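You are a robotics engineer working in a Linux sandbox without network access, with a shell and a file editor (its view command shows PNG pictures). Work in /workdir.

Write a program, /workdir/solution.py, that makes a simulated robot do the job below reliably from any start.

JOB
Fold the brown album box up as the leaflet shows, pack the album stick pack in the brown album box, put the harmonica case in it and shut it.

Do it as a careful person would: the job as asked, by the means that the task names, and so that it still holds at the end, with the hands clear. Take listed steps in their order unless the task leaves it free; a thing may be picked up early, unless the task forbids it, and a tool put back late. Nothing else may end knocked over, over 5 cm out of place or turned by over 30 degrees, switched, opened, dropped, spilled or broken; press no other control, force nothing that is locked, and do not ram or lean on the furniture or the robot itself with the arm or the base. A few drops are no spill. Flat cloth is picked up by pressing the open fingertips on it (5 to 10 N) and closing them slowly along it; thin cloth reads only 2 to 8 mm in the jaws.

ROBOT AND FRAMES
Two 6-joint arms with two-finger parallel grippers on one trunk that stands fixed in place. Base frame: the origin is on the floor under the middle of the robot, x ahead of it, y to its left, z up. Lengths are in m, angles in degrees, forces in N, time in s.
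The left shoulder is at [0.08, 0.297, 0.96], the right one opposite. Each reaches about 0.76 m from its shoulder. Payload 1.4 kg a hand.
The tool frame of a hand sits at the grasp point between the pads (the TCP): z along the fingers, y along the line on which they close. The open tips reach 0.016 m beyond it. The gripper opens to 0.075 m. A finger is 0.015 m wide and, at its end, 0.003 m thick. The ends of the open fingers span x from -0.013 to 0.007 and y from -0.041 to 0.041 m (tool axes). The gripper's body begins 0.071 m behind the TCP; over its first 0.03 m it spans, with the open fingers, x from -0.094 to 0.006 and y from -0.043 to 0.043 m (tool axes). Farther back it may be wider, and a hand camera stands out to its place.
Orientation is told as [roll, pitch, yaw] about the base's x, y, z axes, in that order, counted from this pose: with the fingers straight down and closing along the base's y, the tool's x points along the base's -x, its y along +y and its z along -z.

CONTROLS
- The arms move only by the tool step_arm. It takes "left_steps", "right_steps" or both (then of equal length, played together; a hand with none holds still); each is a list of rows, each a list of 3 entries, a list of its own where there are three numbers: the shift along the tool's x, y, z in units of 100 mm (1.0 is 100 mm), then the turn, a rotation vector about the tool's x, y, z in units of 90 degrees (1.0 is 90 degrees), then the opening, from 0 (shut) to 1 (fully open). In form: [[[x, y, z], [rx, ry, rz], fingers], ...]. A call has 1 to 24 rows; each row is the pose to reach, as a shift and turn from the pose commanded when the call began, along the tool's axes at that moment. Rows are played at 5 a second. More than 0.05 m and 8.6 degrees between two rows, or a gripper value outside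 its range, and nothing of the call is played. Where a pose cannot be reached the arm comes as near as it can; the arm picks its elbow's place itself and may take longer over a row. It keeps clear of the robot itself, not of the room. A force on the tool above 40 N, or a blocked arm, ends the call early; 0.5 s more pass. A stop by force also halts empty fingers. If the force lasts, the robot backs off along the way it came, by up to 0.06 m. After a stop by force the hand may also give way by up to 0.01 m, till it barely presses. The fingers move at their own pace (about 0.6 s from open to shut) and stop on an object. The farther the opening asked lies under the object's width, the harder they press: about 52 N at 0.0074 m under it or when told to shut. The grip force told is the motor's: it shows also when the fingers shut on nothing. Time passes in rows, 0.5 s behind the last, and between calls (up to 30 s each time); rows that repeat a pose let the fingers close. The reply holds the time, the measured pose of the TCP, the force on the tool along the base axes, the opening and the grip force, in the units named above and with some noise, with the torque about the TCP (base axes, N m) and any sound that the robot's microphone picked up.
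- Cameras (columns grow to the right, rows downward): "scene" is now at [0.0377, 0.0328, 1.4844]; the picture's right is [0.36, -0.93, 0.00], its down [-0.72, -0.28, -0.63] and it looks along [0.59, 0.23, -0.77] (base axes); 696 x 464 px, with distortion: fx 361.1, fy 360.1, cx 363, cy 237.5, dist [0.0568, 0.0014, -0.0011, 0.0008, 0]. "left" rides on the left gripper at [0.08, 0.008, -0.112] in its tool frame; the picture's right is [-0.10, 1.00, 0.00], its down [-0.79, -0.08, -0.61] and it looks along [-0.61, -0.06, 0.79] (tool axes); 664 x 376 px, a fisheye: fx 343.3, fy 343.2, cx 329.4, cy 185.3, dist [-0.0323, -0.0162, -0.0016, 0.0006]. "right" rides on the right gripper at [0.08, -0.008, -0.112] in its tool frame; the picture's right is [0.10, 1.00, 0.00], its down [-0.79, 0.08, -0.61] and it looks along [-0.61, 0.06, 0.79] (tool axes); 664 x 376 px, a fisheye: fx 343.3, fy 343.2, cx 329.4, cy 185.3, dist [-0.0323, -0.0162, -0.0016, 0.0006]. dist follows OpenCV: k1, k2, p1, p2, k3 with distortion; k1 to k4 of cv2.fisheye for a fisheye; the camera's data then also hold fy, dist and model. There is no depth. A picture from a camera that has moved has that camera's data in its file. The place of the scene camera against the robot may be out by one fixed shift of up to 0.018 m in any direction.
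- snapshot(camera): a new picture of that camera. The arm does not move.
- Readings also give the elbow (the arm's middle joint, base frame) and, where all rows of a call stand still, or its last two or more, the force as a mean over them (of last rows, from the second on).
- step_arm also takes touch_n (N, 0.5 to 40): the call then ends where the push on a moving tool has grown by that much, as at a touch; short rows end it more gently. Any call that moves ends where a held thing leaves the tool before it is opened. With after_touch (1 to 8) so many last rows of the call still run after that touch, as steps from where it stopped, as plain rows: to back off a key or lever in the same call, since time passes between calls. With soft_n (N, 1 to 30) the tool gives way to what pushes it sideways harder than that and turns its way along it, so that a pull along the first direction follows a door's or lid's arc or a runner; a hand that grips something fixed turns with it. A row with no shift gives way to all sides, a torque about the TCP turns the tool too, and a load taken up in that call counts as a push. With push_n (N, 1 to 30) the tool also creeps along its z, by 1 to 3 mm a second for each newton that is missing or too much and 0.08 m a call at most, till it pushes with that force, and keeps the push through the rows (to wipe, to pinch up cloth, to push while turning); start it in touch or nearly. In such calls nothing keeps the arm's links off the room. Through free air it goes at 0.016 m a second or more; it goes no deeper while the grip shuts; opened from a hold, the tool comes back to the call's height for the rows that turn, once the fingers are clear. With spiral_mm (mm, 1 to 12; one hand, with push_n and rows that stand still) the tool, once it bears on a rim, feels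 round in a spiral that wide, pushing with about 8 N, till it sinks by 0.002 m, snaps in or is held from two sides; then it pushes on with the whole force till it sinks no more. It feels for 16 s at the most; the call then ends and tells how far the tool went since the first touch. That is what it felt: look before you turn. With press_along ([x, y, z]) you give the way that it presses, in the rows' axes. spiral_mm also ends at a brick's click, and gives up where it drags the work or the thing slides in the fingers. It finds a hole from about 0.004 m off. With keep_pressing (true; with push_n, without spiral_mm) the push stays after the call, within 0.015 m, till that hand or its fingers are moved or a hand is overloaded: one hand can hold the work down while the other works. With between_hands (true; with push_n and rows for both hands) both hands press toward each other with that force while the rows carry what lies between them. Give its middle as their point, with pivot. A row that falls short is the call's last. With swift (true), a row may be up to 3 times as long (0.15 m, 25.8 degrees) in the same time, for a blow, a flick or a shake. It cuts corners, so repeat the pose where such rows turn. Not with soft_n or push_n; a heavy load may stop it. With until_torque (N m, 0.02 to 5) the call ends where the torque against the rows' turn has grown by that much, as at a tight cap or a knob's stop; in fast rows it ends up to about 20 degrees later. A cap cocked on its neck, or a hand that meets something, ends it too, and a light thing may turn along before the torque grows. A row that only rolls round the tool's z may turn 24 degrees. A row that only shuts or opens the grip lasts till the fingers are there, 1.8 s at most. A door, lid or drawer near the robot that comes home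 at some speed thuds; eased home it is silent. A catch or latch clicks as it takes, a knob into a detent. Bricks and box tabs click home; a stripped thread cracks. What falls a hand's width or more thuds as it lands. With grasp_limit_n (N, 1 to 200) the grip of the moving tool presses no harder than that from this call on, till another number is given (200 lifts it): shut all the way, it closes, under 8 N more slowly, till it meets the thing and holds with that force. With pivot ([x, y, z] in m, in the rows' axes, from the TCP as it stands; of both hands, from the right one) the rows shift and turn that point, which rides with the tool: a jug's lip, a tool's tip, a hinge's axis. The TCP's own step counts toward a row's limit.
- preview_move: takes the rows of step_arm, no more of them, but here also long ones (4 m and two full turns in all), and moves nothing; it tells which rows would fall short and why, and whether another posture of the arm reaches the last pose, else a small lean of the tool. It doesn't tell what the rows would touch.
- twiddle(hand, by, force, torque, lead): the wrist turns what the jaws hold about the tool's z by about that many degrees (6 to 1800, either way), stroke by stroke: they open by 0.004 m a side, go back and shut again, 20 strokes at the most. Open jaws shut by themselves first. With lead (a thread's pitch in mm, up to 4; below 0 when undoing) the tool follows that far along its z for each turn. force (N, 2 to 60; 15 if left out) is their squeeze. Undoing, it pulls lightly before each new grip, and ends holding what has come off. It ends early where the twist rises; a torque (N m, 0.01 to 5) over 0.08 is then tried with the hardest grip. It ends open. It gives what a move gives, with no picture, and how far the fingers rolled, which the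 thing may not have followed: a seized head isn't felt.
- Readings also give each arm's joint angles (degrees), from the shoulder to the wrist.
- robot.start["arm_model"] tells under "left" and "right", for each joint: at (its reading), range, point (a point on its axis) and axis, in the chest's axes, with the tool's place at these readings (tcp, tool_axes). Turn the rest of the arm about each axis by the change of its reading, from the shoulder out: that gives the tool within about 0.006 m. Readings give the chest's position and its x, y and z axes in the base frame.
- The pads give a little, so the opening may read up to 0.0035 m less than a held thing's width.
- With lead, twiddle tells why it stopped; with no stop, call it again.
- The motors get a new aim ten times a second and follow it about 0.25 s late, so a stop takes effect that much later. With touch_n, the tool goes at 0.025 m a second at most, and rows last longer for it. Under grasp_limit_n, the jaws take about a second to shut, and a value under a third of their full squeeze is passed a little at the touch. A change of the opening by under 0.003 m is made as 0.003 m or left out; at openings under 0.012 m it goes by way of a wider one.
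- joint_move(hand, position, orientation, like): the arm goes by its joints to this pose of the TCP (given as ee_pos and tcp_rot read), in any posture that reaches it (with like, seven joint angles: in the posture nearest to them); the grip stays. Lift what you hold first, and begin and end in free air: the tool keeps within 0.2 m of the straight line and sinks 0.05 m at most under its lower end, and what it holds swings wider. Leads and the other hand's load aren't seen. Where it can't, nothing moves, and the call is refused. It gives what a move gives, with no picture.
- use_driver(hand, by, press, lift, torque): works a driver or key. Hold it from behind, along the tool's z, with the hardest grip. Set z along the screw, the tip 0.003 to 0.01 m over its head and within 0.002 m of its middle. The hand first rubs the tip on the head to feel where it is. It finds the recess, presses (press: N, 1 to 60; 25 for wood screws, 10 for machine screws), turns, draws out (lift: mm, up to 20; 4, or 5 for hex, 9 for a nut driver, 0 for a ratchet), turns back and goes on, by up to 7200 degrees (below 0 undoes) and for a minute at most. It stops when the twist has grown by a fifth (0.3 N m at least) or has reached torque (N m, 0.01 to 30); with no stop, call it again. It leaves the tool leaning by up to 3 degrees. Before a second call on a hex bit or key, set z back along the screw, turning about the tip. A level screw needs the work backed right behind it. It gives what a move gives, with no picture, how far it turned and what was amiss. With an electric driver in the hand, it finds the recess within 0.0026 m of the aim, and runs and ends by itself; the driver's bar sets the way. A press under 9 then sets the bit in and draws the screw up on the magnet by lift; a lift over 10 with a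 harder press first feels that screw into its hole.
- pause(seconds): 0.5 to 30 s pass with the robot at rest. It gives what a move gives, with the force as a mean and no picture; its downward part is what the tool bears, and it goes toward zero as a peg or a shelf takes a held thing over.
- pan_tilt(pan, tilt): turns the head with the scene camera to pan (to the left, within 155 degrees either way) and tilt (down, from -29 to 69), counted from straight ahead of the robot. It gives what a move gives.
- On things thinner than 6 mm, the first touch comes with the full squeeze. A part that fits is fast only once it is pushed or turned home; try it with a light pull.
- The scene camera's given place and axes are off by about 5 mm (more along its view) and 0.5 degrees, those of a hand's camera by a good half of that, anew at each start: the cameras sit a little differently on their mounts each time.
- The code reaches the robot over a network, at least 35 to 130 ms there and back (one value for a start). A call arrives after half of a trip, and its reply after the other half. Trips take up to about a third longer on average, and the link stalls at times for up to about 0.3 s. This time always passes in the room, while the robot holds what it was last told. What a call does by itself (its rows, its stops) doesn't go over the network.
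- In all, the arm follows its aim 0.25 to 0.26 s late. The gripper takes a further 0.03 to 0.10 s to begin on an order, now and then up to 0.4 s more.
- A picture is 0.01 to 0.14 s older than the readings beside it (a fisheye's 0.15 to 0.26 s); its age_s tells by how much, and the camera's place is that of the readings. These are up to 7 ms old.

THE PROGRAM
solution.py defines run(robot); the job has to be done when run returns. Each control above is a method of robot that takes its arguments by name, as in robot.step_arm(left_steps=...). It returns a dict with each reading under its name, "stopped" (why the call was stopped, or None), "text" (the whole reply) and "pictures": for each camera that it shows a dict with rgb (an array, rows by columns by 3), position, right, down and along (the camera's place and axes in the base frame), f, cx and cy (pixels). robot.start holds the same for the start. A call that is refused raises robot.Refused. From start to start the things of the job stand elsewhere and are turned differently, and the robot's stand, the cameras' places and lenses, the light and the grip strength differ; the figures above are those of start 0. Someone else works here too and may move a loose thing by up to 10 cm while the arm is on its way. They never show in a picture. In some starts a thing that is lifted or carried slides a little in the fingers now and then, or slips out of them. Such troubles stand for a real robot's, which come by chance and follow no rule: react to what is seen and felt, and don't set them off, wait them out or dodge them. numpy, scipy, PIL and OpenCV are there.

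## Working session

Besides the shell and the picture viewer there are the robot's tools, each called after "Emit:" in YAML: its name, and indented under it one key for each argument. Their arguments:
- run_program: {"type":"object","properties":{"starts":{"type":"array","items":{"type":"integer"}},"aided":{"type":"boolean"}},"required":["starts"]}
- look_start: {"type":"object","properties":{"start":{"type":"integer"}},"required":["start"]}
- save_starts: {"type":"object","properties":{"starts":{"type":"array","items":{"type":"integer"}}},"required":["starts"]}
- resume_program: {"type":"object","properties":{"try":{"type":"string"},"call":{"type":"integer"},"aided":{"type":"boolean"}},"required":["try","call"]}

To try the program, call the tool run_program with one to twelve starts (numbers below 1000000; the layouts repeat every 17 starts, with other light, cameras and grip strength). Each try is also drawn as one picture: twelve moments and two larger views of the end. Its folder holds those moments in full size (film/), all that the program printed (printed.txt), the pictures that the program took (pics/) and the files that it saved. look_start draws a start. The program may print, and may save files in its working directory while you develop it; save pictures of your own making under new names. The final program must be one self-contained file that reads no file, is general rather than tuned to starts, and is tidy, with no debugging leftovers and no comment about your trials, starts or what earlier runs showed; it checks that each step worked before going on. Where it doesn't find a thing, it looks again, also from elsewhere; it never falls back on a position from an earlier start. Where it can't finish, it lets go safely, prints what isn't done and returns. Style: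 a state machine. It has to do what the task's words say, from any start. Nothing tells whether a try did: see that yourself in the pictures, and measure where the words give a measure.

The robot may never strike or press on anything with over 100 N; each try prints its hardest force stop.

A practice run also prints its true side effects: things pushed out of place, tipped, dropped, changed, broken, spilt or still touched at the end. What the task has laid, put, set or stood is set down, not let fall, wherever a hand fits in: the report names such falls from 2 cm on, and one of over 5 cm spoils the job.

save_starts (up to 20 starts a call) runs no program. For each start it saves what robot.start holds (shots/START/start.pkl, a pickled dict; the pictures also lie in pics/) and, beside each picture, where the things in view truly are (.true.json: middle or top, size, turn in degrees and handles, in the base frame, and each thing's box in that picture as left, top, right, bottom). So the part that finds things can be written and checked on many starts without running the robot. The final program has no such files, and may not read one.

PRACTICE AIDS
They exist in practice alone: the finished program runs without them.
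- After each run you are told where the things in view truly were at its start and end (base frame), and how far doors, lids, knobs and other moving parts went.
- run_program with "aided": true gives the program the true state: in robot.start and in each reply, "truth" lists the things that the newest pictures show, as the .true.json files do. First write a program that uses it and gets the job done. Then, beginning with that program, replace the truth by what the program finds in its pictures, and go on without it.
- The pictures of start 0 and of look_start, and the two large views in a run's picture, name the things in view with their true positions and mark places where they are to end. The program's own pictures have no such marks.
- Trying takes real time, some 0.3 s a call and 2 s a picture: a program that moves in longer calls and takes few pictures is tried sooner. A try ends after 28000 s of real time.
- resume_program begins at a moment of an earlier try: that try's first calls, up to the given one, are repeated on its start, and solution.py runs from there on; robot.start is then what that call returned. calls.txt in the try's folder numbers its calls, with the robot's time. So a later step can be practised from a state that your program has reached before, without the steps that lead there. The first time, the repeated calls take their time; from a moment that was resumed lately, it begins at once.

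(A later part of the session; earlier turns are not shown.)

```bash
cd /workdir/runs; cat 022_start13/log.txt | cut -c1-130
```

```text
dragged [403.5 204.   37.1]  box(410,216,36,z0,t0)
side L room 33 -1 0
25   nudged B[-30.   6.] A[45. -1.] th -5 w 75 g 0 box(414,220,37,z1,t0)
26   squeezed B[-27.  -1.] A[47. -4.] th -2 w 74 g 13 box(414,220,37,z0,t0)
27   tilted B[-23.  -1.] A[35. 21.] th 21 w 62 g 0 sL=11 box(415,221,37,z0,t0)
29 stroke 0 B[-26.  36.] A[49. 36.] th 0 w 75 g 0 sL=11 box(415,221,37,z0,t0)
33   nudged B[-30.   4.] A[44. -2.] th -5 w 75 g 0 sL=11 box(417,223,37,z1,t0)
34   squeezed B[-26.  -2.] A[48. -4.] th -2 w 74 g 12 sL=11 box(417,223,37,z0,t0)
35   tilted B[-22.  -0.] A[37. 23.] th 21 w 64 g 6 sL=45 box(419,224,37,z0,t0)
37 stroke 1 B[-26.  35.] A[49. 36.] th 0 w 75 g 0 sL=19 box(421,225,37,z0,t0)
41   down B[6. 1.] A[57. -1.] th -3 w 51 g 0 sL=18 box(421,225,37,z0,t0)
42   shut B[13.  2.] A[49.  0.] th -3 w 36 g 16 sL=18 box(419,224,37,z0,t0)
43   scooped B[ 1. 34.] A[ 7. 34.] th 1 w 6 g 18 sL=70 box(431,231,38,z0,t0)
44   tilted B[-22.  33.] A[-21.  34.] th 27 w 2 g 61 sL=116 box(427,225,38,z0,t0)
45 stroke 2 B[-15.  62.] A[41. 62.] th -0 w 56 g 0 sL=57 box(427,226,37,z1,t0)
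50   ironed d 38 goal 159 gap 17 th 28 B[-25.   2.] A[-10.  10.] th 31 w 17 g 5 sL=136 box(425,224,37,z0,t0)
51 stroke 3 B[-37.  60.] A[38. 61.] th 0 w 75 g 0 sL=71 box(425,224,37,z0,t0)
56   ironed d 47 goal 168 gap 13 th 28 B[-26.   6.] A[-15.  13.] th 33 w 13 g 6 sL=140 box(423,223,37,z0,t0)
57 stroke 4 B[-46.  61.] A[29. 61.] th 0 w 75 g 0 sL=77 box(424,223,37,z1,t0)
62   ironed d 54 goal 168 gap 17 th 24 B[-34.   6.] A[-20.  14.] th 29 w 17 g 4 sL=140 box(425,225,38,z0,t0)
63 stroke 5 B[-53.  61.] A[21. 61.] th 0 w 75 g 0 sL=80 box(425,226,38,z1,t0)
68   ironed d 53 goal 168 gap 16 th 26 B[-32.   6.] A[-18.  14.] th 31 w 16 g 5 sL=141 box(425,225,38,z0,t0)
69 stroke 6 B[-51.  60.] A[23. 61.] th 0 w 75 g 0 sL=81 box(425,225,38,z0,t0)
74   ironed d 53 goal 168 gap 16 th 26 B[-33.   5.] A[-19.  14.] th 30 w 17 g 5 sL=140 box(425,225,39,z0,t0)
75 stroke 7 B[-51.  60.] A[24. 61.] th 0 w 75 g 0 sL=82 box(426,226,39,z1,t0)
side R room 34 1 0
81   nudged B[-22.   3.] A[53. -2.] th -4 w 75 g 1 box(426,226,39,z1,t0)
82   squeezed B[-21.  -3.] A[48. -5.] th -2 w 69 g 16 box(427,227,39,z0,t0)
83   tilted B[-19.  -2.] A[34. 18.] th 20 w 57 g 0 sR=11 box(424,225,38,z0,t0)
85 stroke 0 B[-23.  35.] A[52. 35.] th -0 w 75 g 0 sR=11 box(423,224,38,z0,t0)
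89   nudged B[-25.   3.] A[50. -3.] th -4 w 75 g 0 sR=11 box(423,224,38,z0,t0)
90   squeezed B[-24.  -3.] A[47. -5.] th -2 w 71 g 14 sR=11 box(423,224,38,z0,t0)
91   tilted B[-23.  -3.] A[32. 18.] th 21 w 58 g 5 sR=39 box(417,220,38,z0,t0)
93 stroke 1 B[-24.  36.] A[50. 36.] th 0 w 75 g 0 sR=17 box(415,219,38,z0,t0)
97   down B[-1. -1.] A[50. -4.] th -4 w 51 g 0 sR=17 box(415,219,38,z0,t0)
98   shut B[13.  4.] A[45.  2.] th -3 w 32 g 17 sR=24 box(415,219,38,z0,t0)
99   scooped B[ 2. 34.] A[ 4. 34.] th 0 w 2 g 30 sR=90 box(418,221,37,z1,t0)
100   tilted B[-20.  30.] A[-18.  31.] th 28 w 2 g 29 sR=117 box(413,216,37,z1,t0)
101 stroke 2 B[-12.  63.] A[43. 63.] th 0 w 55 g 0 sR=58 box(411,214,37,z1,t0)
106   ironed d 43 goal 167 gap 13 th 28 B[-28.   4.] A[-17.  11.] th 31 w 13 g 5 sR=138 box(410,213,37,z0,t0)
107 stroke 3 B[-42.  61.] A[33. 61.] th 0 w 75 g 0 sR=72 box(405,208,36,z0,t0)
112   ironed d 56 goal 168 gap 19 th 22 B[-40.   6.] A[-23.  14.] th 25 w 20 g 4 sR=140 box(403,206,36,z0,t0)
113 stroke 4 B[-55.  61.] A[20. 61.] th 0 w 75 g 0 sR=78 box(401,204,36,z0,t0)
118   ironed d 57 goal 168 gap 20 th 21 B[-40.   6.] A[-22.  14.] th 25 w 20 g 5 sR=140 box(400,203,35,z0,t0)
119 stroke 5 B[-56.  61.] A[19. 61.] th 0 w 75 g 0 sR=80 box(397,200,35,z0,t0)
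  STOP 124 step_arm stopped in row 8 (left hand): the force on the tool passed its limit at 40 N (the readings are from after the 
124   ironed d 59 goal 168 gap 22 th 19 B[-51.   4.] A[-1. 16.] th 14 w 51 g 0 sR=97 box(392,197,34,z0,t0)
125 stroke 6 B[-58.  57.] A[17. 56.] th -1 w 75 g 0 sR=80 box(374,186,33,z0,t0)
130   ironed d 62 goal 168 gap 24 th 18 B[-48.   4.] A[-26.  13.] th 21 w 24 g 4 sR=141 box(370,183,32,z0,t0)
131 stroke 7 B[-63.  58.] A[12. 57.] th -1 w 75 g 0 sR=82 box(369,181,32,z0,t0)
CHECKPOINT sides 132 sL=81 sR=82 box(369,181,32,z0,t0)
front ear L room -11 -1
137   held  w 2 g 60 box(371,178,32,z1,t1)
138   half  w 2 g 60 feL=65 box(365,185,34,z1,t0)
  TEXT 139 left hand out of reach, approached as far as the arm can: row 11 (row 11: joint 6 at its end (1 is at the shoulder); sh
139   swung  w 2 g 60 feL=126 box(348,192,41,z1,t0)
  TEXT 140 left hand out of reach, approached as far as the arm can: row 1 (row 1: joint 6 at its end (1 is at the shoulder); shor
140   back  w 2 g 60 feL=127 box(347,192,41,z1,t0)
141 let go  w 20 g 0 feL=66 box(346,191,41,z0,t0)
front ear R room -23 1
```

```bash
cd /workdir/dev; python3 - <<'E'
s=open('f1.py').read()
s=s.replace('"inner": 49.0}','"inner": 52.3, "front": 49.0}')
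s=s.replace("        self.length, self.flip =","        if crease == 'inner':\n            R, offset = (part[NAMES.index('front')] for part in frames)\n            self.origin = offset + (R @ (0, -133.8, THICK / 2) + self.axis * along) / 1000\n        self.length, self.flip =")
s=s[:s.index('def swing(')]+'''def swing(arm, ear, angle, first, goal):
    arm.glide(ear.pose(angle, 45, 35, first), ear.pose(angle, 45, 0, first), dwell=1)
    held = ear.pose(first, 3, squeeze=3)
    arm.glide(ear.pose((angle + first) / 2, 20, 0, first), held, dwell=2, speed=0.03, grasp_limit_n=200); rep('  held')
    way = [ear.pose(a, 3, squeeze=3) for a in np.linspace(first, goal, 10)]
    arm.glide(*way, start=held, spin=42, dwell=5); rep('  swung')
    rest = goal * 0.53
    arm.glide(*[ear.pose(a, 3, squeeze=3) for a in np.linspace(goal, max(rest, first), 5)], start=way[-1], spin=42)
    arm.glide(ear.pose(rest, 35, 0, max(rest, first)), ear.pose(rest, 35, 0, max(rest, first)), ear.pose(rest, 35, 50, max(rest, first)))


def sweep(arm, grip, end):
    """end: (out, up) of the chain's free edge."""
    gap = 55
    def tip(place, tilt, gap=gap, **k): return grip.pose(place, -gap / 2 - 1.5, tilt, gap, **k)
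    radius, first = np.hypot(*end), np.arctan2(end[1], end[0]) / RAD
    arm.glide(tip(end + (16, 25), -12), tip((end[0] + 16, max(14, end[1] - 24)), -12))
    way = [tip((r * cos(a), r * sin(a) - 20), -12) for r, a in zip(np.linspace(radius, 88, 4), np.linspace(first, 62, 4))]
    arm.glide(*way, speed=0.05); rep('  raised')
    arm.glide(tip((22, 68), -12), tip((2, 76), -12), speed=0.05); rep('  upright')
    for part in ((25, 45), (70, 90), (110, 130)):
        arm.glide(*[tip((-3 - 31 * sin(t), 50 + 30 * cos(t)), -12 * min(1, (130 - t) / 40), 45 if t > 60 else gap) for t in part], speed=0.04); rep('  over %d' % part[-1])
    arm.glide(*[tip((-7 - 30 * sin(t), 49 + 31 * cos(t)), 0, 30 * sin(t) + 10) for t in (140, 155, 170)], speed=0.02, dwell=1, grasp_limit_n=200); rep('  down')
    arm.glide(grip.pose((-3.2, 18), 0, 0, 9.5, squeeze=9.5), dwell=5); rep('  squeezed')
    arm.glide(grip.pose((-3.2, 18), 0, 0, 40), dwell=3); rep('  opened')
    arm.glide(grip.pose((-3.2, 100), 0, 0, 40))
'''
s=s.replace('''    def pose(self, angle, gap, up=0, squeeze=0):
        out = rot(self.axis * angle) @ self.out
        R = np.array([self.flip * out, np.cross(-self.up, self.flip * out), -self.up]).T''','''    def pose(self, angle, gap, up=0, turn=None, squeeze=0):
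        out = rot(self.axis * angle) @ self.out
        x = rot(self.axis * (angle if turn is None else turn)) @ self.out * self.flip
        R = np.array([x, np.cross(-self.up, x), -self.up]).T''')
open('f1.py','w').write(s)
s=open('f1t.py').read()
s=s[:s.index('def ear(')]+'''def ear(rig, hand, crease, goal=125):
    b = rig.belief; arm = rig.arms[hand]; CUR.update(rig=rig, arm=arm, crease=crease, grip=None); angle = b.angles()[crease]; opts = []
    for f in (1, -1):
        e = Ear(b.frames(), crease, f); ts = np.arange(angle, goal + 1, 4.); ok = np.array([joint_room(hand, q.tcp, q.R) > 7 for q in (e.pose(t, 3) for t in ts)])
        if ok[:12].any():
            i = ok.argmax(); j = i + np.append(~ok[i:], True).argmax() - 1; opts.append((ts[j] - 0.01 * ts[i], f, ts[i], ts[j]))
    _, flip, first, goal = max(opts); P(crease, flip, first, goal)
    arm.jump(Ear(b.frames(), crease, flip).pose(angle, 75, 70, first)); rig.call('pause', seconds=0.5)
    b.loosen(b.part['box'], [3, 3, 1.5]); look(rig, hand, True); rig.off = b.box - truepose(things(rig.reply['truth']))
    swing(arm, Ear(b.frames(), crease, flip), angle, first, goal); mirror(rig, True); rep('let go')
def best(hand, make, options):
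    return max((min(joint_room(hand, q.tcp, q.R) for q in make(*o)) * 1.0, o) for o in options)
'''
s=s.replace("angle = b.angles()[crease]\n        if angle > want","angle = b.angles()[crease] + (b.angles()['top'] if crease == 'inner' else 0)\n        if angle > want")
s=s.replace("if x.startswith((short(c) + '=', 'box'))","if x.startswith((short(c) + '=', 'box')) or c in ('inner', 'front', 'lid')")
open('f1t.py','w').write(s)
E
cat > r2.py <<'E'
def run(robot):
    rig, b = restore(robot, BLOB); L, R = rig.arms['left'], rig.arms['right']
    drag(rig, 'left', (0, 0), np.array([350, 210, 32.]))
    for c in ('front ear L', 'front ear R', 'back ear L', 'back ear R'): ear(rig, 'left', c)
    save(rig, 'ears')
    fold(rig, 'left', 'inner', 0, 36, 20)
    save(rig, 'inner')
    park(rig, 'left'); rig.view('scene'); P(tstate(rig.reply))
E
python3 embed.py 022 sides; ./mk.sh xp.py f1.py f1t.py st.py r2.py
```

```text
(no output)
```

Emit:
resume_program:
  try: "022_start13"
  call: 132
  aided: true

```text
start 13: the program ran to its end; ended at 388 s after 105 calls; force stops 1, the hardest at 40 N; side effects: none; picture: runs/023_start13/film.png
truly, at the start (base frame, m): brown album box middle [0.414, 0.234, 0.741], turned 37.0 degrees; album stick pack middle [0.547, 0.004, 0.749], turned 61.0 degrees; brown album box inside top [0.413, 0.235, 0.743], turned 37.0 degrees; harmonica case middle [0.652, 0.072, 0.751], turned -22.0 degrees; brown album box back wall middle [0.35, 0.318, 0.741], turned to -0.0 degrees (shut 90.0, open 0.0); brown album box left back ear middle [0.254, 0.244, 0.741], turned to 0.0 degrees (shut 90.0, open 0.0); brown album box left side middle [0.318, 0.16, 0.741], turned to 0.0 degrees (shut 90.0, open 0.0); brown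 album box lid middle [0.289, 0.399, 0.741], turned to 0.0 degrees (shut 90.0, open 0.0); brown album box left lid wing middle [0.199, 0.334, 0.741], turned to 0.0 degrees (shut 90.0, open 0.0); brown album box right back ear middle [0.446, 0.391, 0.741], turned to 0.0 degrees (shut 90.0, open 0.0); brown album box right side middle [0.511, 0.307, 0.741], turned to 0.0 degrees (shut 90.0, open 0.0); brown album box right lid wing middle [0.375, 0.468, 0.741], turned to 0.0 degrees (shut 90.0, open 0.0); brown album box front wall middle [0.479, 0.149, 0.741], turned to -0.0 degrees (shut 90.0, open 0.0); brown album box left front ear middle [0.383, 0.075, 0.741], turned to -0.0 degrees (shut 90.0, open 0.0); brown album box lid flap middle [0.23, 0.475, 0.741], turned to 0.0 degrees (shut 90.0, open 0.0); brown album box wall top middle [0.496, 0.127, 0.741], turned to -0.0 degrees (shut 90.0, open 0.0)
truly, at the end (base frame, m): brown album box middle [0.335, 0.262, 0.742], turned 26.0 degrees; album stick pack middle [0.547, 0.004, 0.749], turned 61.0 degrees; brown album box inside top [0.334, 0.264, 0.743], turned 26.0 degrees; harmonica case middle [0.652, 0.072, 0.751], turned -22.0 degrees; brown album box lid flap middle [0.201, 0.535, 0.742], turned to 0.0 degrees (shut 90.0, open 0.0); brown album box lid middle [0.244, 0.448, 0.741], turned to 0.0 degrees (shut 90.0, open 0.0); brown album box right lid wing middle [0.342, 0.5, 0.742], turned to 0.2 degrees (shut 90.0, open 0.0); brown album box right back ear middle [0.364, 0.378, 0.77], turned to 62.0 degrees (shut 90.0, open 0.0); brown album box back wall middle [0.288, 0.358, 0.742], turned to -0.0 degrees (shut 90.0, open 0.0); brown album box left back ear middle [0.198, 0.313, 0.766], turned to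 0.1 degrees (shut 90.0, open 0.0); brown album box right side middle [0.426, 0.307, 0.766], turned to 79.5 degrees (shut 90.0, open 0.0); brown album box left side middle [0.245, 0.218, 0.766], turned to 80.4 degrees (shut 90.0, open 0.0); album box leaflet middle [0.565, 0.46, 0.873], turned -45.0 degrees; teal band t-shirt middle [0.112, 0.846, 0.776], its own corners (two of the hem, then the upper outer ends) [[0.053, 0.899, 0.745], [0.109, 0.853, 0.745], [0.077, 0.741, 0.745], [0.127, 0.939, 0.745]], the middle of its top edge [0.155, 0.77, 0.749], 21% lying open; shirt basket middle [0.103, 0.841, 0.785], turned -135.0 degrees
truly, parts that move: brown album box back wall turns from 90 (shut) to 0 (open) degrees: -0 at the start, -0.5 to 1.2 on the way, -0 at the end; brown album box left back ear turns from 90 (shut) to 0 (open) degrees: 0 at the start, -8.6 to 0.3 on the way, 0.1 at the end; brown album box left side turns from 90 (shut) to 0 (open) degrees: 0 at the start, 0 to 140.6 on the way, 80.4 at the end; brown album box lid turns from 90 (shut) to 0 (open) degrees: 0 at the start, -0.2 to 0.1 on the way, 0 at the end; brown album box left lid wing turns from 90 (shut) to 0 (open) degrees: 0 at the start, 0 to 0.4 on the way, 0.4 at the end; brown album box right back ear turns from 90 (shut) to 0 (open) degrees: 0 at the start, -9.8 to 120.3 on the way, 62 at the end; brown album box right side turns from 90 (shut) to 0 (open) degrees: 0 at the start, 0 to 141.1 on the way, 79.5 at the end; brown album box right lid wing turns from 90 (shut) to 0 (open) degrees: 0 at the start, 0 to 0.2 on the way, 0.2 at the end
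```

```bash
cd /workdir/runs; cat $(ls -d * | tail -1)/log.txt | cut -c1-150
```

```text
dragged [350. 210.  32.] sL=81 sR=82 box(358,199,32,z0,t0)
front ear L -1 0.1 124.09999999999998
142   held  w 2 g 60 box(358,199,32,z1,t0)
143   swung  w 2 g 60 feL=121 box(351,201,35,z0,t0)
145 let go  w 35 g 0 feL=63 box(349,202,35,z0,t0)
front ear R 1 24.099999999999998 124.09999999999998
150   held  w 3 g 18 feR=21 box(346,204,33,z2,t1)
151   swung  w 3 g 18 feR=111 box(346,231,23,z3,t1)
153 let go  w 35 g 0 feR=52 box(345,228,22,z1,t0)
back ear L -1 16.099999999999998 124.09999999999998
  TEXT 157 left hand out of reach, approached as far as the arm can: row 2 (row 2: the arm would meet the robot's body; short by 0.01 m and 0.0 degree
  TEXT 158 left hand out of reach, approached as far as the arm can: row 1 (row 1: the arm would meet the robot's body; short by 0.009 m and 1.0 degre
158   held  w 42 g 0 box(345,228,22,z1,t0)
  TEXT 159 left hand out of reach, approached as far as the arm can: row 1 (row 1: the arm would meet the robot's body; short by 0.028 m and 1.0 degre
159   swung  w 0 g 45 box(345,228,22,z1,t0)
161 let go  w 35 g 0 box(345,228,22,z1,t0)
back ear R 1 0.1 124.09999999999998
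166   held  w 2 g 60 box(343,227,22,z1,t0)
167   swung  w 2 g 60 beR=120 box(350,222,25,z1,t0)
169 let go  w 35 g 0 beR=62 box(351,223,26,z1,t0)
CHECKPOINT ears 169 sL=80 beR=62 feR=52 sR=80 box(351,223,26,z1,t0)
inner room 43 -1 0
174   nudged B[-18.   3.] A[57. -2.] th -4 w 75 g 1 feL=63 sL=80 beR=62 feR=52 sR=80 box(351,223,26,z1,t0)
175   squeezed B[-16.  -2.] A[51. -4.] th -2 w 67 g 16 feL=63 sL=80 beR=62 feR=52 sR=80 box(352,223,26,z1,t0)
176   tilted B[-15.  -2.] A[43. 20.] th 21 w 61 g 7 inner=14 feL=63 sL=80 beR=62 feR=52 sR=80 top=16 box(351,224,26,z1,t0)
178 stroke 0 B[-20.  36.] A[54. 36.] th -0 w 75 g 0 feL=63 sL=80 beR=62 feR=52 sR=80 top=1 box(350,226,26,z1,t0)
182   nudged B[-18.   4.] A[57. -1.] th -3 w 75 g 1 feL=63 sL=80 beR=62 feR=52 sR=80 top=1 box(350,226,26,z1,t0)
183   squeezed B[-16.  -1.] A[53. -3.] th -2 w 69 g 14 feL=63 sL=80 beR=62 feR=52 sR=80 top=1 box(351,225,26,z1,t0)
184   tilted B[-13.  -1.] A[43. 21.] th 21 w 61 g 4 inner=14 feL=63 sL=80 beR=62 feR=52 sR=80 top=16 box(350,227,26,z1,t0)
186 stroke 1 B[-20.  36.] A[55. 36.] th -0 w 75 g 0 feL=63 sL=80 beR=62 feR=52 sR=80 top=2 box(348,228,26,z1,t0)
190   nudged B[-19.   3.] A[55. -1.] th -4 w 75 g 1 feL=63 sL=80 beR=62 feR=52 sR=80 top=2 box(348,228,26,z1,t0)
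191   squeezed B[-16.  -1.] A[53. -3.] th -2 w 69 g 11 feL=63 sL=80 beR=62 feR=52 sR=80 top=2 box(349,228,26,z0,t0)
192   tilted B[-17.  -2.] A[44. 22.] th 21 w 65 g 11 inner=16 feL=63 sL=80 beR=62 feR=52 sR=80 top=17 box(349,228,26,z0,t0)
194 stroke 2 B[-21.  35.] A[54. 35.] th -0 w 75 g 0 feL=63 sL=80 beR=62 feR=52 sR=80 top=2 box(348,231,26,z1,t0)
198   nudged B[-19.   4.] A[55. -1.] th -4 w 75 g 1 feL=63 sL=80 beR=62 feR=52 sR=80 top=2 box(348,231,26,z1,t0)
199   squeezed B[-17.  -1.] A[53. -3.] th -2 w 70 g 15 feL=63 sL=80 beR=62 feR=52 sR=80 top=2 box(349,229,26,z0,t0)
200   tilted B[-15.  -2.] A[41. 20.] th 21 w 60 g 6 inner=16 feL=63 sL=80 beR=62 feR=52 sR=80 top=17 box(347,234,26,z1,t0)
202 stroke 3 B[-21.  37.] A[53. 37.] th -0 w 75 g 0 inner=2 feL=63 sL=80 beR=62 feR=52 sR=80 top=3 box(346,236,26,z1,t0)
206   nudged B[-20.   4.] A[55. -1.] th -4 w 75 g 1 inner=2 feL=63 sL=80 beR=62 feR=52 sR=80 top=3 box(346,236,26,z1,t0)
207   squeezed B[-20.  -2.] A[52. -4.] th -2 w 71 g 15 inner=2 feL=63 sL=80 beR=62 feR=52 sR=80 top=3 box(346,236,26,z1,t0)
208   tilted B[-17.  -2.] A[39. 20.] th 21 w 60 g 6 inner=17 feL=63 sL=80 beR=62 feR=52 sR=80 top=17 box(344,241,26,z1,t0)
210 stroke 4 B[-21.  36.] A[54. 36.] th -0 w 75 g 0 inner=3 feL=63 sL=80 beR=62 feR=52 sR=80 top=4 box(343,243,26,z1,t0)
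214   nudged B[-21.   4.] A[54. -1.] th -4 w 75 g 0 inner=3 feL=63 sL=80 beR=62 feR=52 sR=80 top=4 box(343,243,26,z1,t0)
215   squeezed B[-18.  -1.] A[53. -4.] th -2 w 71 g 16 inner=3 feL=63 sL=80 beR=62 feR=52 sR=80 top=4 box(344,242,26,z0,t0)
216   tilted B[-17.  -1.] A[40. 21.] th 21 w 61 g 8 inner=19 feL=63 sL=80 beR=62 feR=52 sR=80 top=18 box(342,246,26,z1,t0)
218 stroke 5 B[-23.  36.] A[52. 35.] th -0 w 75 g 0 inner=4 feL=63 sL=80 beR=62 feR=52 sR=80 top=4 box(341,250,26,z1,t0)
222   nudged B[-21.   4.] A[54. -2.] th -4 w 75 g 1 inner=4 feL=63 sL=80 beR=62 feR=52 sR=80 top=4 box(341,250,26,z1,t0)
223   squeezed B[-20.  -1.] A[50. -3.] th -2 w 70 g 12 inner=4 feL=63 sL=80 beR=62 feR=52 sR=80 top=4 box(341,250,26,z1,t0)
224   tilted B[-18.  -1.] A[41. 21.] th 21 w 63 g 7 inner=20 feL=63 sL=80 beR=62 feR=52 sR=80 top=19 box(340,252,26,z1,t0)
226 stroke 6 B[-22.  36.] A[53. 36.] th -0 w 75 g 0 inner=4 feL=63 sL=80 beR=62 feR=52 sR=80 top=4 box(338,255,26,z1,t0)
230   nudged B[-22.   4.] A[53. -2.] th -4 w 75 g 1 inner=4 feL=63 sL=80 beR=62 feR=52 sR=80 top=4 box(338,255,26,z1,t0)
231   squeezed B[-20.  -2.] A[51. -4.] th -2 w 71 g 12 inner=5 feL=63 sL=80 beR=62 feR=52 sR=80 top=5 box(339,255,26,z0,t0)
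232   tilted B[-17.  -0.] A[39. 21.] th 21 w 60 g 7 inner=20 feL=62 sL=80 beR=62 feR=52 sR=80 top=19 box(336,260,26,z1,t0)
234 stroke 7 B[-23.  36.] A[51. 35.] th -0 w 75 g 0 inner=5 feL=62 sL=80 beR=62 feR=52 sR=80 top=5 box(335,262,26,z1,t0)
CHECKPOINT inner 235 inner=5 feL=62 sL=80 beR=62 feR=52 sR=80 top=5 box(335,262,26,z1,t0)
sL=80 beR=62 sR=80 box(335,262,26,z1,t0)
```

```bash
cd /workdir/dev; python3 - <<'E'
s=open('f1.py').read()
a=s.index("    rise = [grip.heel(depth, t, np.interp"); b=s.index("    loose = grip.heel(depth, top, WIDE, press=6)")
s=s[:a]+'''    slack = arm.width * 1000 - (spans[0] - 3)
    rise = [grip.heel(depth, t, np.interp(t, tilts[:tilts.argmax()], spans[:tilts.argmax()]) - 3 + slack, press=21, inward=3, squeeze=3 + (t + 2.3) / 8)
            for t in np.linspace(-2.3, top, 5)[1:]]
    arm.glide(*rise, start=way[-1], spin=45, grasp_limit_n=200); rep('  tilted')
'''+s[b:]
open('f1.py','w').write(s)
s=open('f1t.py').read()
s=s.replace("if angle < 14: lift(arm, g, angle, 21)","if angle < 14: lift(arm, g, angle, max(21, top))").replace("elif angle < 38: scoop(arm, g, angle, top)","elif angle < 38: scoop(arm, g, angle, min(top, 28))")
s=s.replace("g = Pose(q, rot(EZ * (goal[2] - box[2])) @ R, 0.075, push=-EZ * 8 + unit(q - p) * 3)","g = Pose(q, rot(EZ * (goal[2] - box[2])) @ R, 0.075, push=-EZ * 8 + unit(q - p) * 4)")
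s+='''
def front(rig):
    b = rig.belief; L, R = rig.arms['left'], rig.arms['right']; CUR.update(rig=rig, arm=R, crease='front')
    mk = lambda f, l, al: Straddle(b.frames(), 'front', al, f, l)
    room, o = max((min(min(joint_room('right', q.tcp, q.R) for q in (mk(f, l, 0).pose(p, 0, t, 50) for p, t in (((110, 15), -12), ((30, 90), -12), ((-20, 50), 0), ((0, 18), 0)))), 25) - abs(l) / 3, (f, l, 0)) for f in (1, -1) for l in range(-40, 41, 5)); P('front', room, o)
    park(rig, 'left')
    for tilt, roll in ((0, 0), (0, 60), (10, -50)):
        q = mk(*o).pose((60, 130), 0, tilt, 75); R.jump(q.but(R=q.R @ rot(EZ * roll * 0.5))); rig.call('pause', seconds=0.5); look(rig, 'right', True)
    R.jump(mk(*o).pose((140, 100), 0, -12, 75))
    hk = lambda f: Straddle(b.frames(), 'front', 0, f, 0)
    room, f = max((joint_room('left', q.tcp, q.R), f) for f in (1, -1) for q in [hk(f).pose((-135, 1.5), 0, 15, 20)]); P('holder', room, f)
    h = hk(f); L.jump(h.pose((-135, 90), 0, 15, 3)); L.glide(h.pose((-135, 10), 0, 15, 3)); L.glide(h.pose((-135, 1.5), 0, 15, 3, press=10), speed=0.02)
    g = CUR['grip'] = mk(*o); F = b.frames(); i = NAMES.index('inner'); end = g.measure(F[1][i] + F[0][i] @ (0, -0.1861, 0)); P('end', end, tstate(rig.reply))
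    sweep(R, g, end)
    L.glide(h.pose((-135, 90), 0, 15, 3)); mirror(rig, True); park(rig, 'right')
'''
open('f1t.py','w').write(s)
E
cat > r2.py <<'E'
def run(robot):
    rig, b = restore(robot, BLOB); L, R = rig.arms['left'], rig.arms['right']
    drag(rig, 'left', (0, 0), np.array([385, 215, 26.]))
    ear(rig, 'left', 'back ear L')
    drag(rig, 'left', (0, 0), np.array([355, 215, 26.]))
    fold(rig, 'left', 'inner', 0, 36, 36)
    save(rig, 'inner')
    front(rig)
    save(rig, 'front')
    park(rig, 'left'); rig.view('scene'); P(tstate(rig.reply))
E
python3 embed.py 023 inner; ./mk.sh xp.py f1.py f1t.py st.py r2.py; tail -4 ../runs/023_start13/calls.txt
```

```text
234 385.1 s step_arm
235 386.7 s step_arm
236 388.4 s joint_move
237 388.4 s snapshot
```

Emit:
resume_program:
  try: "023_start13"
  call: 235
  aided: true

```text
start 13: the program ran to its end; ended at 486 s after 64 calls; force stops 0; side effects: none; picture: runs/024_start13/film.png
truly, at the start (base frame, m): brown album box middle [0.414, 0.234, 0.741], turned 37.0 degrees; album stick pack middle [0.547, 0.004, 0.749], turned 61.0 degrees; brown album box inside top [0.413, 0.235, 0.743], turned 37.0 degrees; harmonica case middle [0.652, 0.072, 0.751], turned -22.0 degrees; brown album box back wall middle [0.35, 0.318, 0.741], turned to -0.0 degrees (shut 90.0, open 0.0); brown album box left back ear middle [0.254, 0.244, 0.741], turned to 0.0 degrees (shut 90.0, open 0.0); brown album box left side middle [0.318, 0.16, 0.741], turned to 0.0 degrees (shut 90.0, open 0.0); brown album box lid middle [0.289, 0.399, 0.741], turned to 0.0 degrees (shut 90.0, open 0.0); brown album box left lid wing middle [0.199, 0.334, 0.741], turned to 0.0 degrees (shut 90.0, open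 0.0); brown album box right back ear middle [0.446, 0.391, 0.741], turned to 0.0 degrees (shut 90.0, open 0.0); brown album box right side middle [0.511, 0.307, 0.741], turned to 0.0 degrees (shut 90.0, open 0.0); brown album box right lid wing middle [0.375, 0.468, 0.741], turned to 0.0 degrees (shut 90.0, open 0.0); brown album box front wall middle [0.479, 0.149, 0.741], turned to -0.0 degrees (shut 90.0, open 0.0); brown album box left front ear middle [0.383, 0.075, 0.741], turned to -0.0 degrees (shut 90.0, open 0.0); brown album box lid flap middle [0.23, 0.475, 0.741], turned to 0.0 degrees (shut 90.0, open 0.0); brown album box wall top middle [0.496, 0.127, 0.741], turned to -0.0 degrees (shut 90.0, open 0.0)
truly, at the end (base frame, m): brown album box middle [0.35, 0.241, 0.741], turned 27.0 degrees; album stick pack middle [0.547, 0.004, 0.749], turned 61.0 degrees; brown album box inside top [0.349, 0.243, 0.743], turned 27.0 degrees; harmonica case middle [0.652, 0.072, 0.751], turned -22.0 degrees; brown album box lid flap middle [0.212, 0.512, 0.742], turned to 0.0 degrees (shut 90.0, open 0.0); brown album box lid middle [0.256, 0.426, 0.742], turned to -0.1 degrees (shut 90.0, open 0.0); brown album box right lid wing middle [0.353, 0.479, 0.742], turned to 0.2 degrees (shut 90.0, open 0.0); brown album box left lid wing middle [0.155, 0.379, 0.742], turned to 0.3 degrees (shut 90.0, open 0.0); brown album box right back ear middle [0.377, 0.358, 0.77], turned to 61.8 degrees (shut 90.0, open 0.0); brown album box left back ear middle [0.218, 0.292, 0.767], turned to 12.1 degrees (shut 90.0, open 0.0); brown album box back wall middle [0.301, 0.336, 0.742], turned to 0.0 degrees (shut 90.0, open 0.0); album box leaflet middle [0.565, 0.46, 0.873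], turned -45.0 degrees; brown album box right side middle [0.44, 0.287, 0.766], turned to 79.5 degrees (shut 90.0, open 0.0); brown album box left side middle [0.261, 0.196, 0.766], turned to 82.1 degrees (shut 90.0, open 0.0); teal band t-shirt middle [0.112, 0.846, 0.776], its own corners (two of the hem, then the upper outer ends) [[0.053, 0.899, 0.745], [0.109, 0.853, 0.745], [0.077, 0.741, 0.745], [0.127, 0.939, 0.745]], the middle of its top edge [0.155, 0.77, 0.749], 21% lying open; shirt basket middle [0.103, 0.841, 0.785], turned -135.0 degrees
truly, parts that move: brown album box back wall turns from 90 (shut) to 0 (open) degrees: -0 at the start, -0.5 to 1.2 on the way, 0 at the end; brown album box left back ear turns from 90 (shut) to 0 (open) degrees: 0 at the start, 0 to 12.1 on the way, 12.1 at the end; brown album box left side turns from 90 (shut) to 0 (open) degrees: 0 at the start, 0 to 93.6 on the way, 82.1 at the end; brown album box lid turns from 90 (shut) to 0 (open) degrees: 0 at the start, -0.3 to 0.1 on the way, -0.1 at the end; brown album box left lid wing turns from 90 (shut) to 0 (open) degrees: 0 at the start, 0 to 0.4 on the way, 0.3 at the end; brown album box right back ear turns from 90 (shut) to 0 (open) degrees: 0 at the start, 0 to 120.3 on the way, 61.8 at the end; brown album box right side turns from 90 (shut) to 0 (open) degrees: 0 at the start, 0 to 82 on the way, 79.5 at the end; brown album box right lid wing turns from 90 (shut) to 0 (open) degrees: 0 at the start, 0 to 0.2 on the way, 0.2 at the end
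```

```bash
cd /workdir/runs; cat $(ls -d * | tail -1)/log.txt | cut -c1-170
```

```text
dragged [385. 215.  26.] inner=5 feL=62 sL=80 beR=62 feR=52 sR=80 top=5 box(377,225,27,z1,t0)
back ear L -1 8.1 124.09999999999998
  TEXT 244 left hand out of reach, approached as far as the arm can: row 2 (row 2: the arm would meet the robot's body; short by 0.012 m and 1.0 degrees)
  TEXT 245 left hand out of reach, approached as far as the arm can: row 4 (row 4: the arm would meet the robot's body; short by 0.004 m and 0.0 degrees)
245   held  w 35 g 0 box(377,225,27,z1,t0)
  TEXT 246 left hand out of reach, approached as far as the arm can: row 1 (row 1: the arm would meet the robot's body; short by 0.033 m and 2.0 degrees)
246   swung  w 0 g 45 box(377,225,27,z1,t0)
248 let go  w 35 g 0 beL=12 box(388,221,29,z1,t0)
dragged [355. 215.  26.] inner=5 beL=12 feL=62 sL=82 beR=62 feR=52 sR=80 top=5 box(363,216,27,z0,t0)
inner room 41 -1 0
258   nudged B[-25.   4.] A[50. -1.] th -4 w 75 g 0 inner=5 beL=12 feL=62 sL=82 beR=62 feR=52 sR=80 top=5 box(363,216,27,z0,t0)
259   squeezed B[-22.  -2.] A[52. -4.] th -2 w 74 g 13 inner=6 beL=12 feL=62 sL=82 beR=62 feR=52 sR=80 top=5 box(363,216,27,z0,t0)
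260   tilted B[-19.  -1.] A[26. 31.] th 36 w 54 g 2 inner=33 beL=12 feL=62 sL=82 beR=62 feR=52 sR=80 top=23 box(358,226,27,z0,t0)
262 stroke 0 B[-24.  36.] A[51. 36.] th -0 w 75 g 0 inner=10 beL=12 feL=62 sL=82 beR=62 feR=52 sR=80 top=6 box(355,230,27,z1,t0)
266   down B[3. 1.] A[55. -2.] th -3 w 53 g 0 inner=10 beL=12 feL=62 sL=82 beR=62 feR=52 sR=80 top=6 box(355,230,27,z1,t0)
267   shut B[16.  5.] A[49.  3.] th -3 w 34 g 16 inner=17 beL=12 feL=62 sL=82 beR=62 feR=52 sR=80 top=5 box(356,228,27,z1,t0)
268   scooped B[ 4. 37.] A[ 6. 37.] th 1 w 2 g 60 inner=71 beL=12 feL=62 sL=82 beR=62 feR=52 sR=80 top=18 box(355,229,27,z1,t0)
269   tilted B[-18.  34.] A[-17.  35.] th 28 w 2 g 60 front=2 inner=96 beL=12 feL=62 sL=82 beR=62 feR=55 sR=80 top=19 box(353,235,26,z0,t0)
270 stroke 1 B[-14.  61.] A[42. 61.] th -0 w 55 g 0 front=1 inner=47 beL=12 feL=62 sL=82 beR=62 feR=55 sR=80 top=8 box(350,241,27,z1,t0)
CHECKPOINT inner 271 front=1 inner=47 beL=12 feL=62 sL=82 beR=62 feR=55 sR=80 top=8 box(350,241,27,z1,t0)
front 13.333333333333334 (-1, 35, 0)
holder 43.04262493250533 -1
end [83.6 41. ] front=1 inner=47 beL=12 feL=62 sL=82 beR=62 feR=55 sR=80 top=8 box(350,241,27,z0,t0)
287   raised B[58. 46.] A[112.  37.] th -10 w 55 g 0 front=11 inner=68 beL=12 feL=62 sL=82 beR=62 feR=55 sR=80 top=13 box(350,241,27,z1,t0)
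288   upright B[ 9. 74.] A[63. 64.] th -11 w 55 g 0 inner=47 beL=12 feL=62 sL=82 beR=62 feR=55 sR=80 top=7 box(350,241,27,z0,t0)
289   over 45 B[-22.  72.] A[32. 61.] th -12 w 55 g 0 inner=47 beL=12 feL=62 sL=82 beR=62 feR=55 sR=80 top=7 box(350,241,27,z0,t0)
290   over 90 B[-30.  47.] A[14. 38.] th -12 w 45 g 0 inner=47 beL=12 feL=62 sL=82 beR=62 feR=55 sR=80 top=7 box(350,241,27,z0,t0)
291   over 130 B[-23.  30.] A[23. 30.] th 0 w 45 g 0 inner=47 beL=12 feL=62 sL=82 beR=62 feR=55 sR=80 top=7 box(350,241,27,z0,t0)
292   down B[-12.  15.] A[ 3. 15.] th -0 w 15 g 0 inner=47 beL=12 feL=62 sL=82 beR=62 feR=55 sR=80 top=7 box(350,241,27,z0,t0)
293   squeezed B[-4. 17.] A[-4. 17.] th 0 w 0 g 46 inner=47 beL=12 feL=62 sL=82 beR=62 feR=55 sR=80 top=7 box(350,241,27,z0,t0)
294   opened B[-25.  19.] A[15. 19.] th -0 w 40 g 0 inner=47 beL=12 feL=62 sL=82 beR=62 feR=55 sR=80 top=7 box(350,241,27,z0,t0)
CHECKPOINT front 297 beL=12 feL=62 sL=82 beR=62 feR=55 sR=80 top=7 box(350,241,27,z0,t0)
beL=12 sL=82 beR=62 sR=80 box(350,241,27,z0,t0)
```

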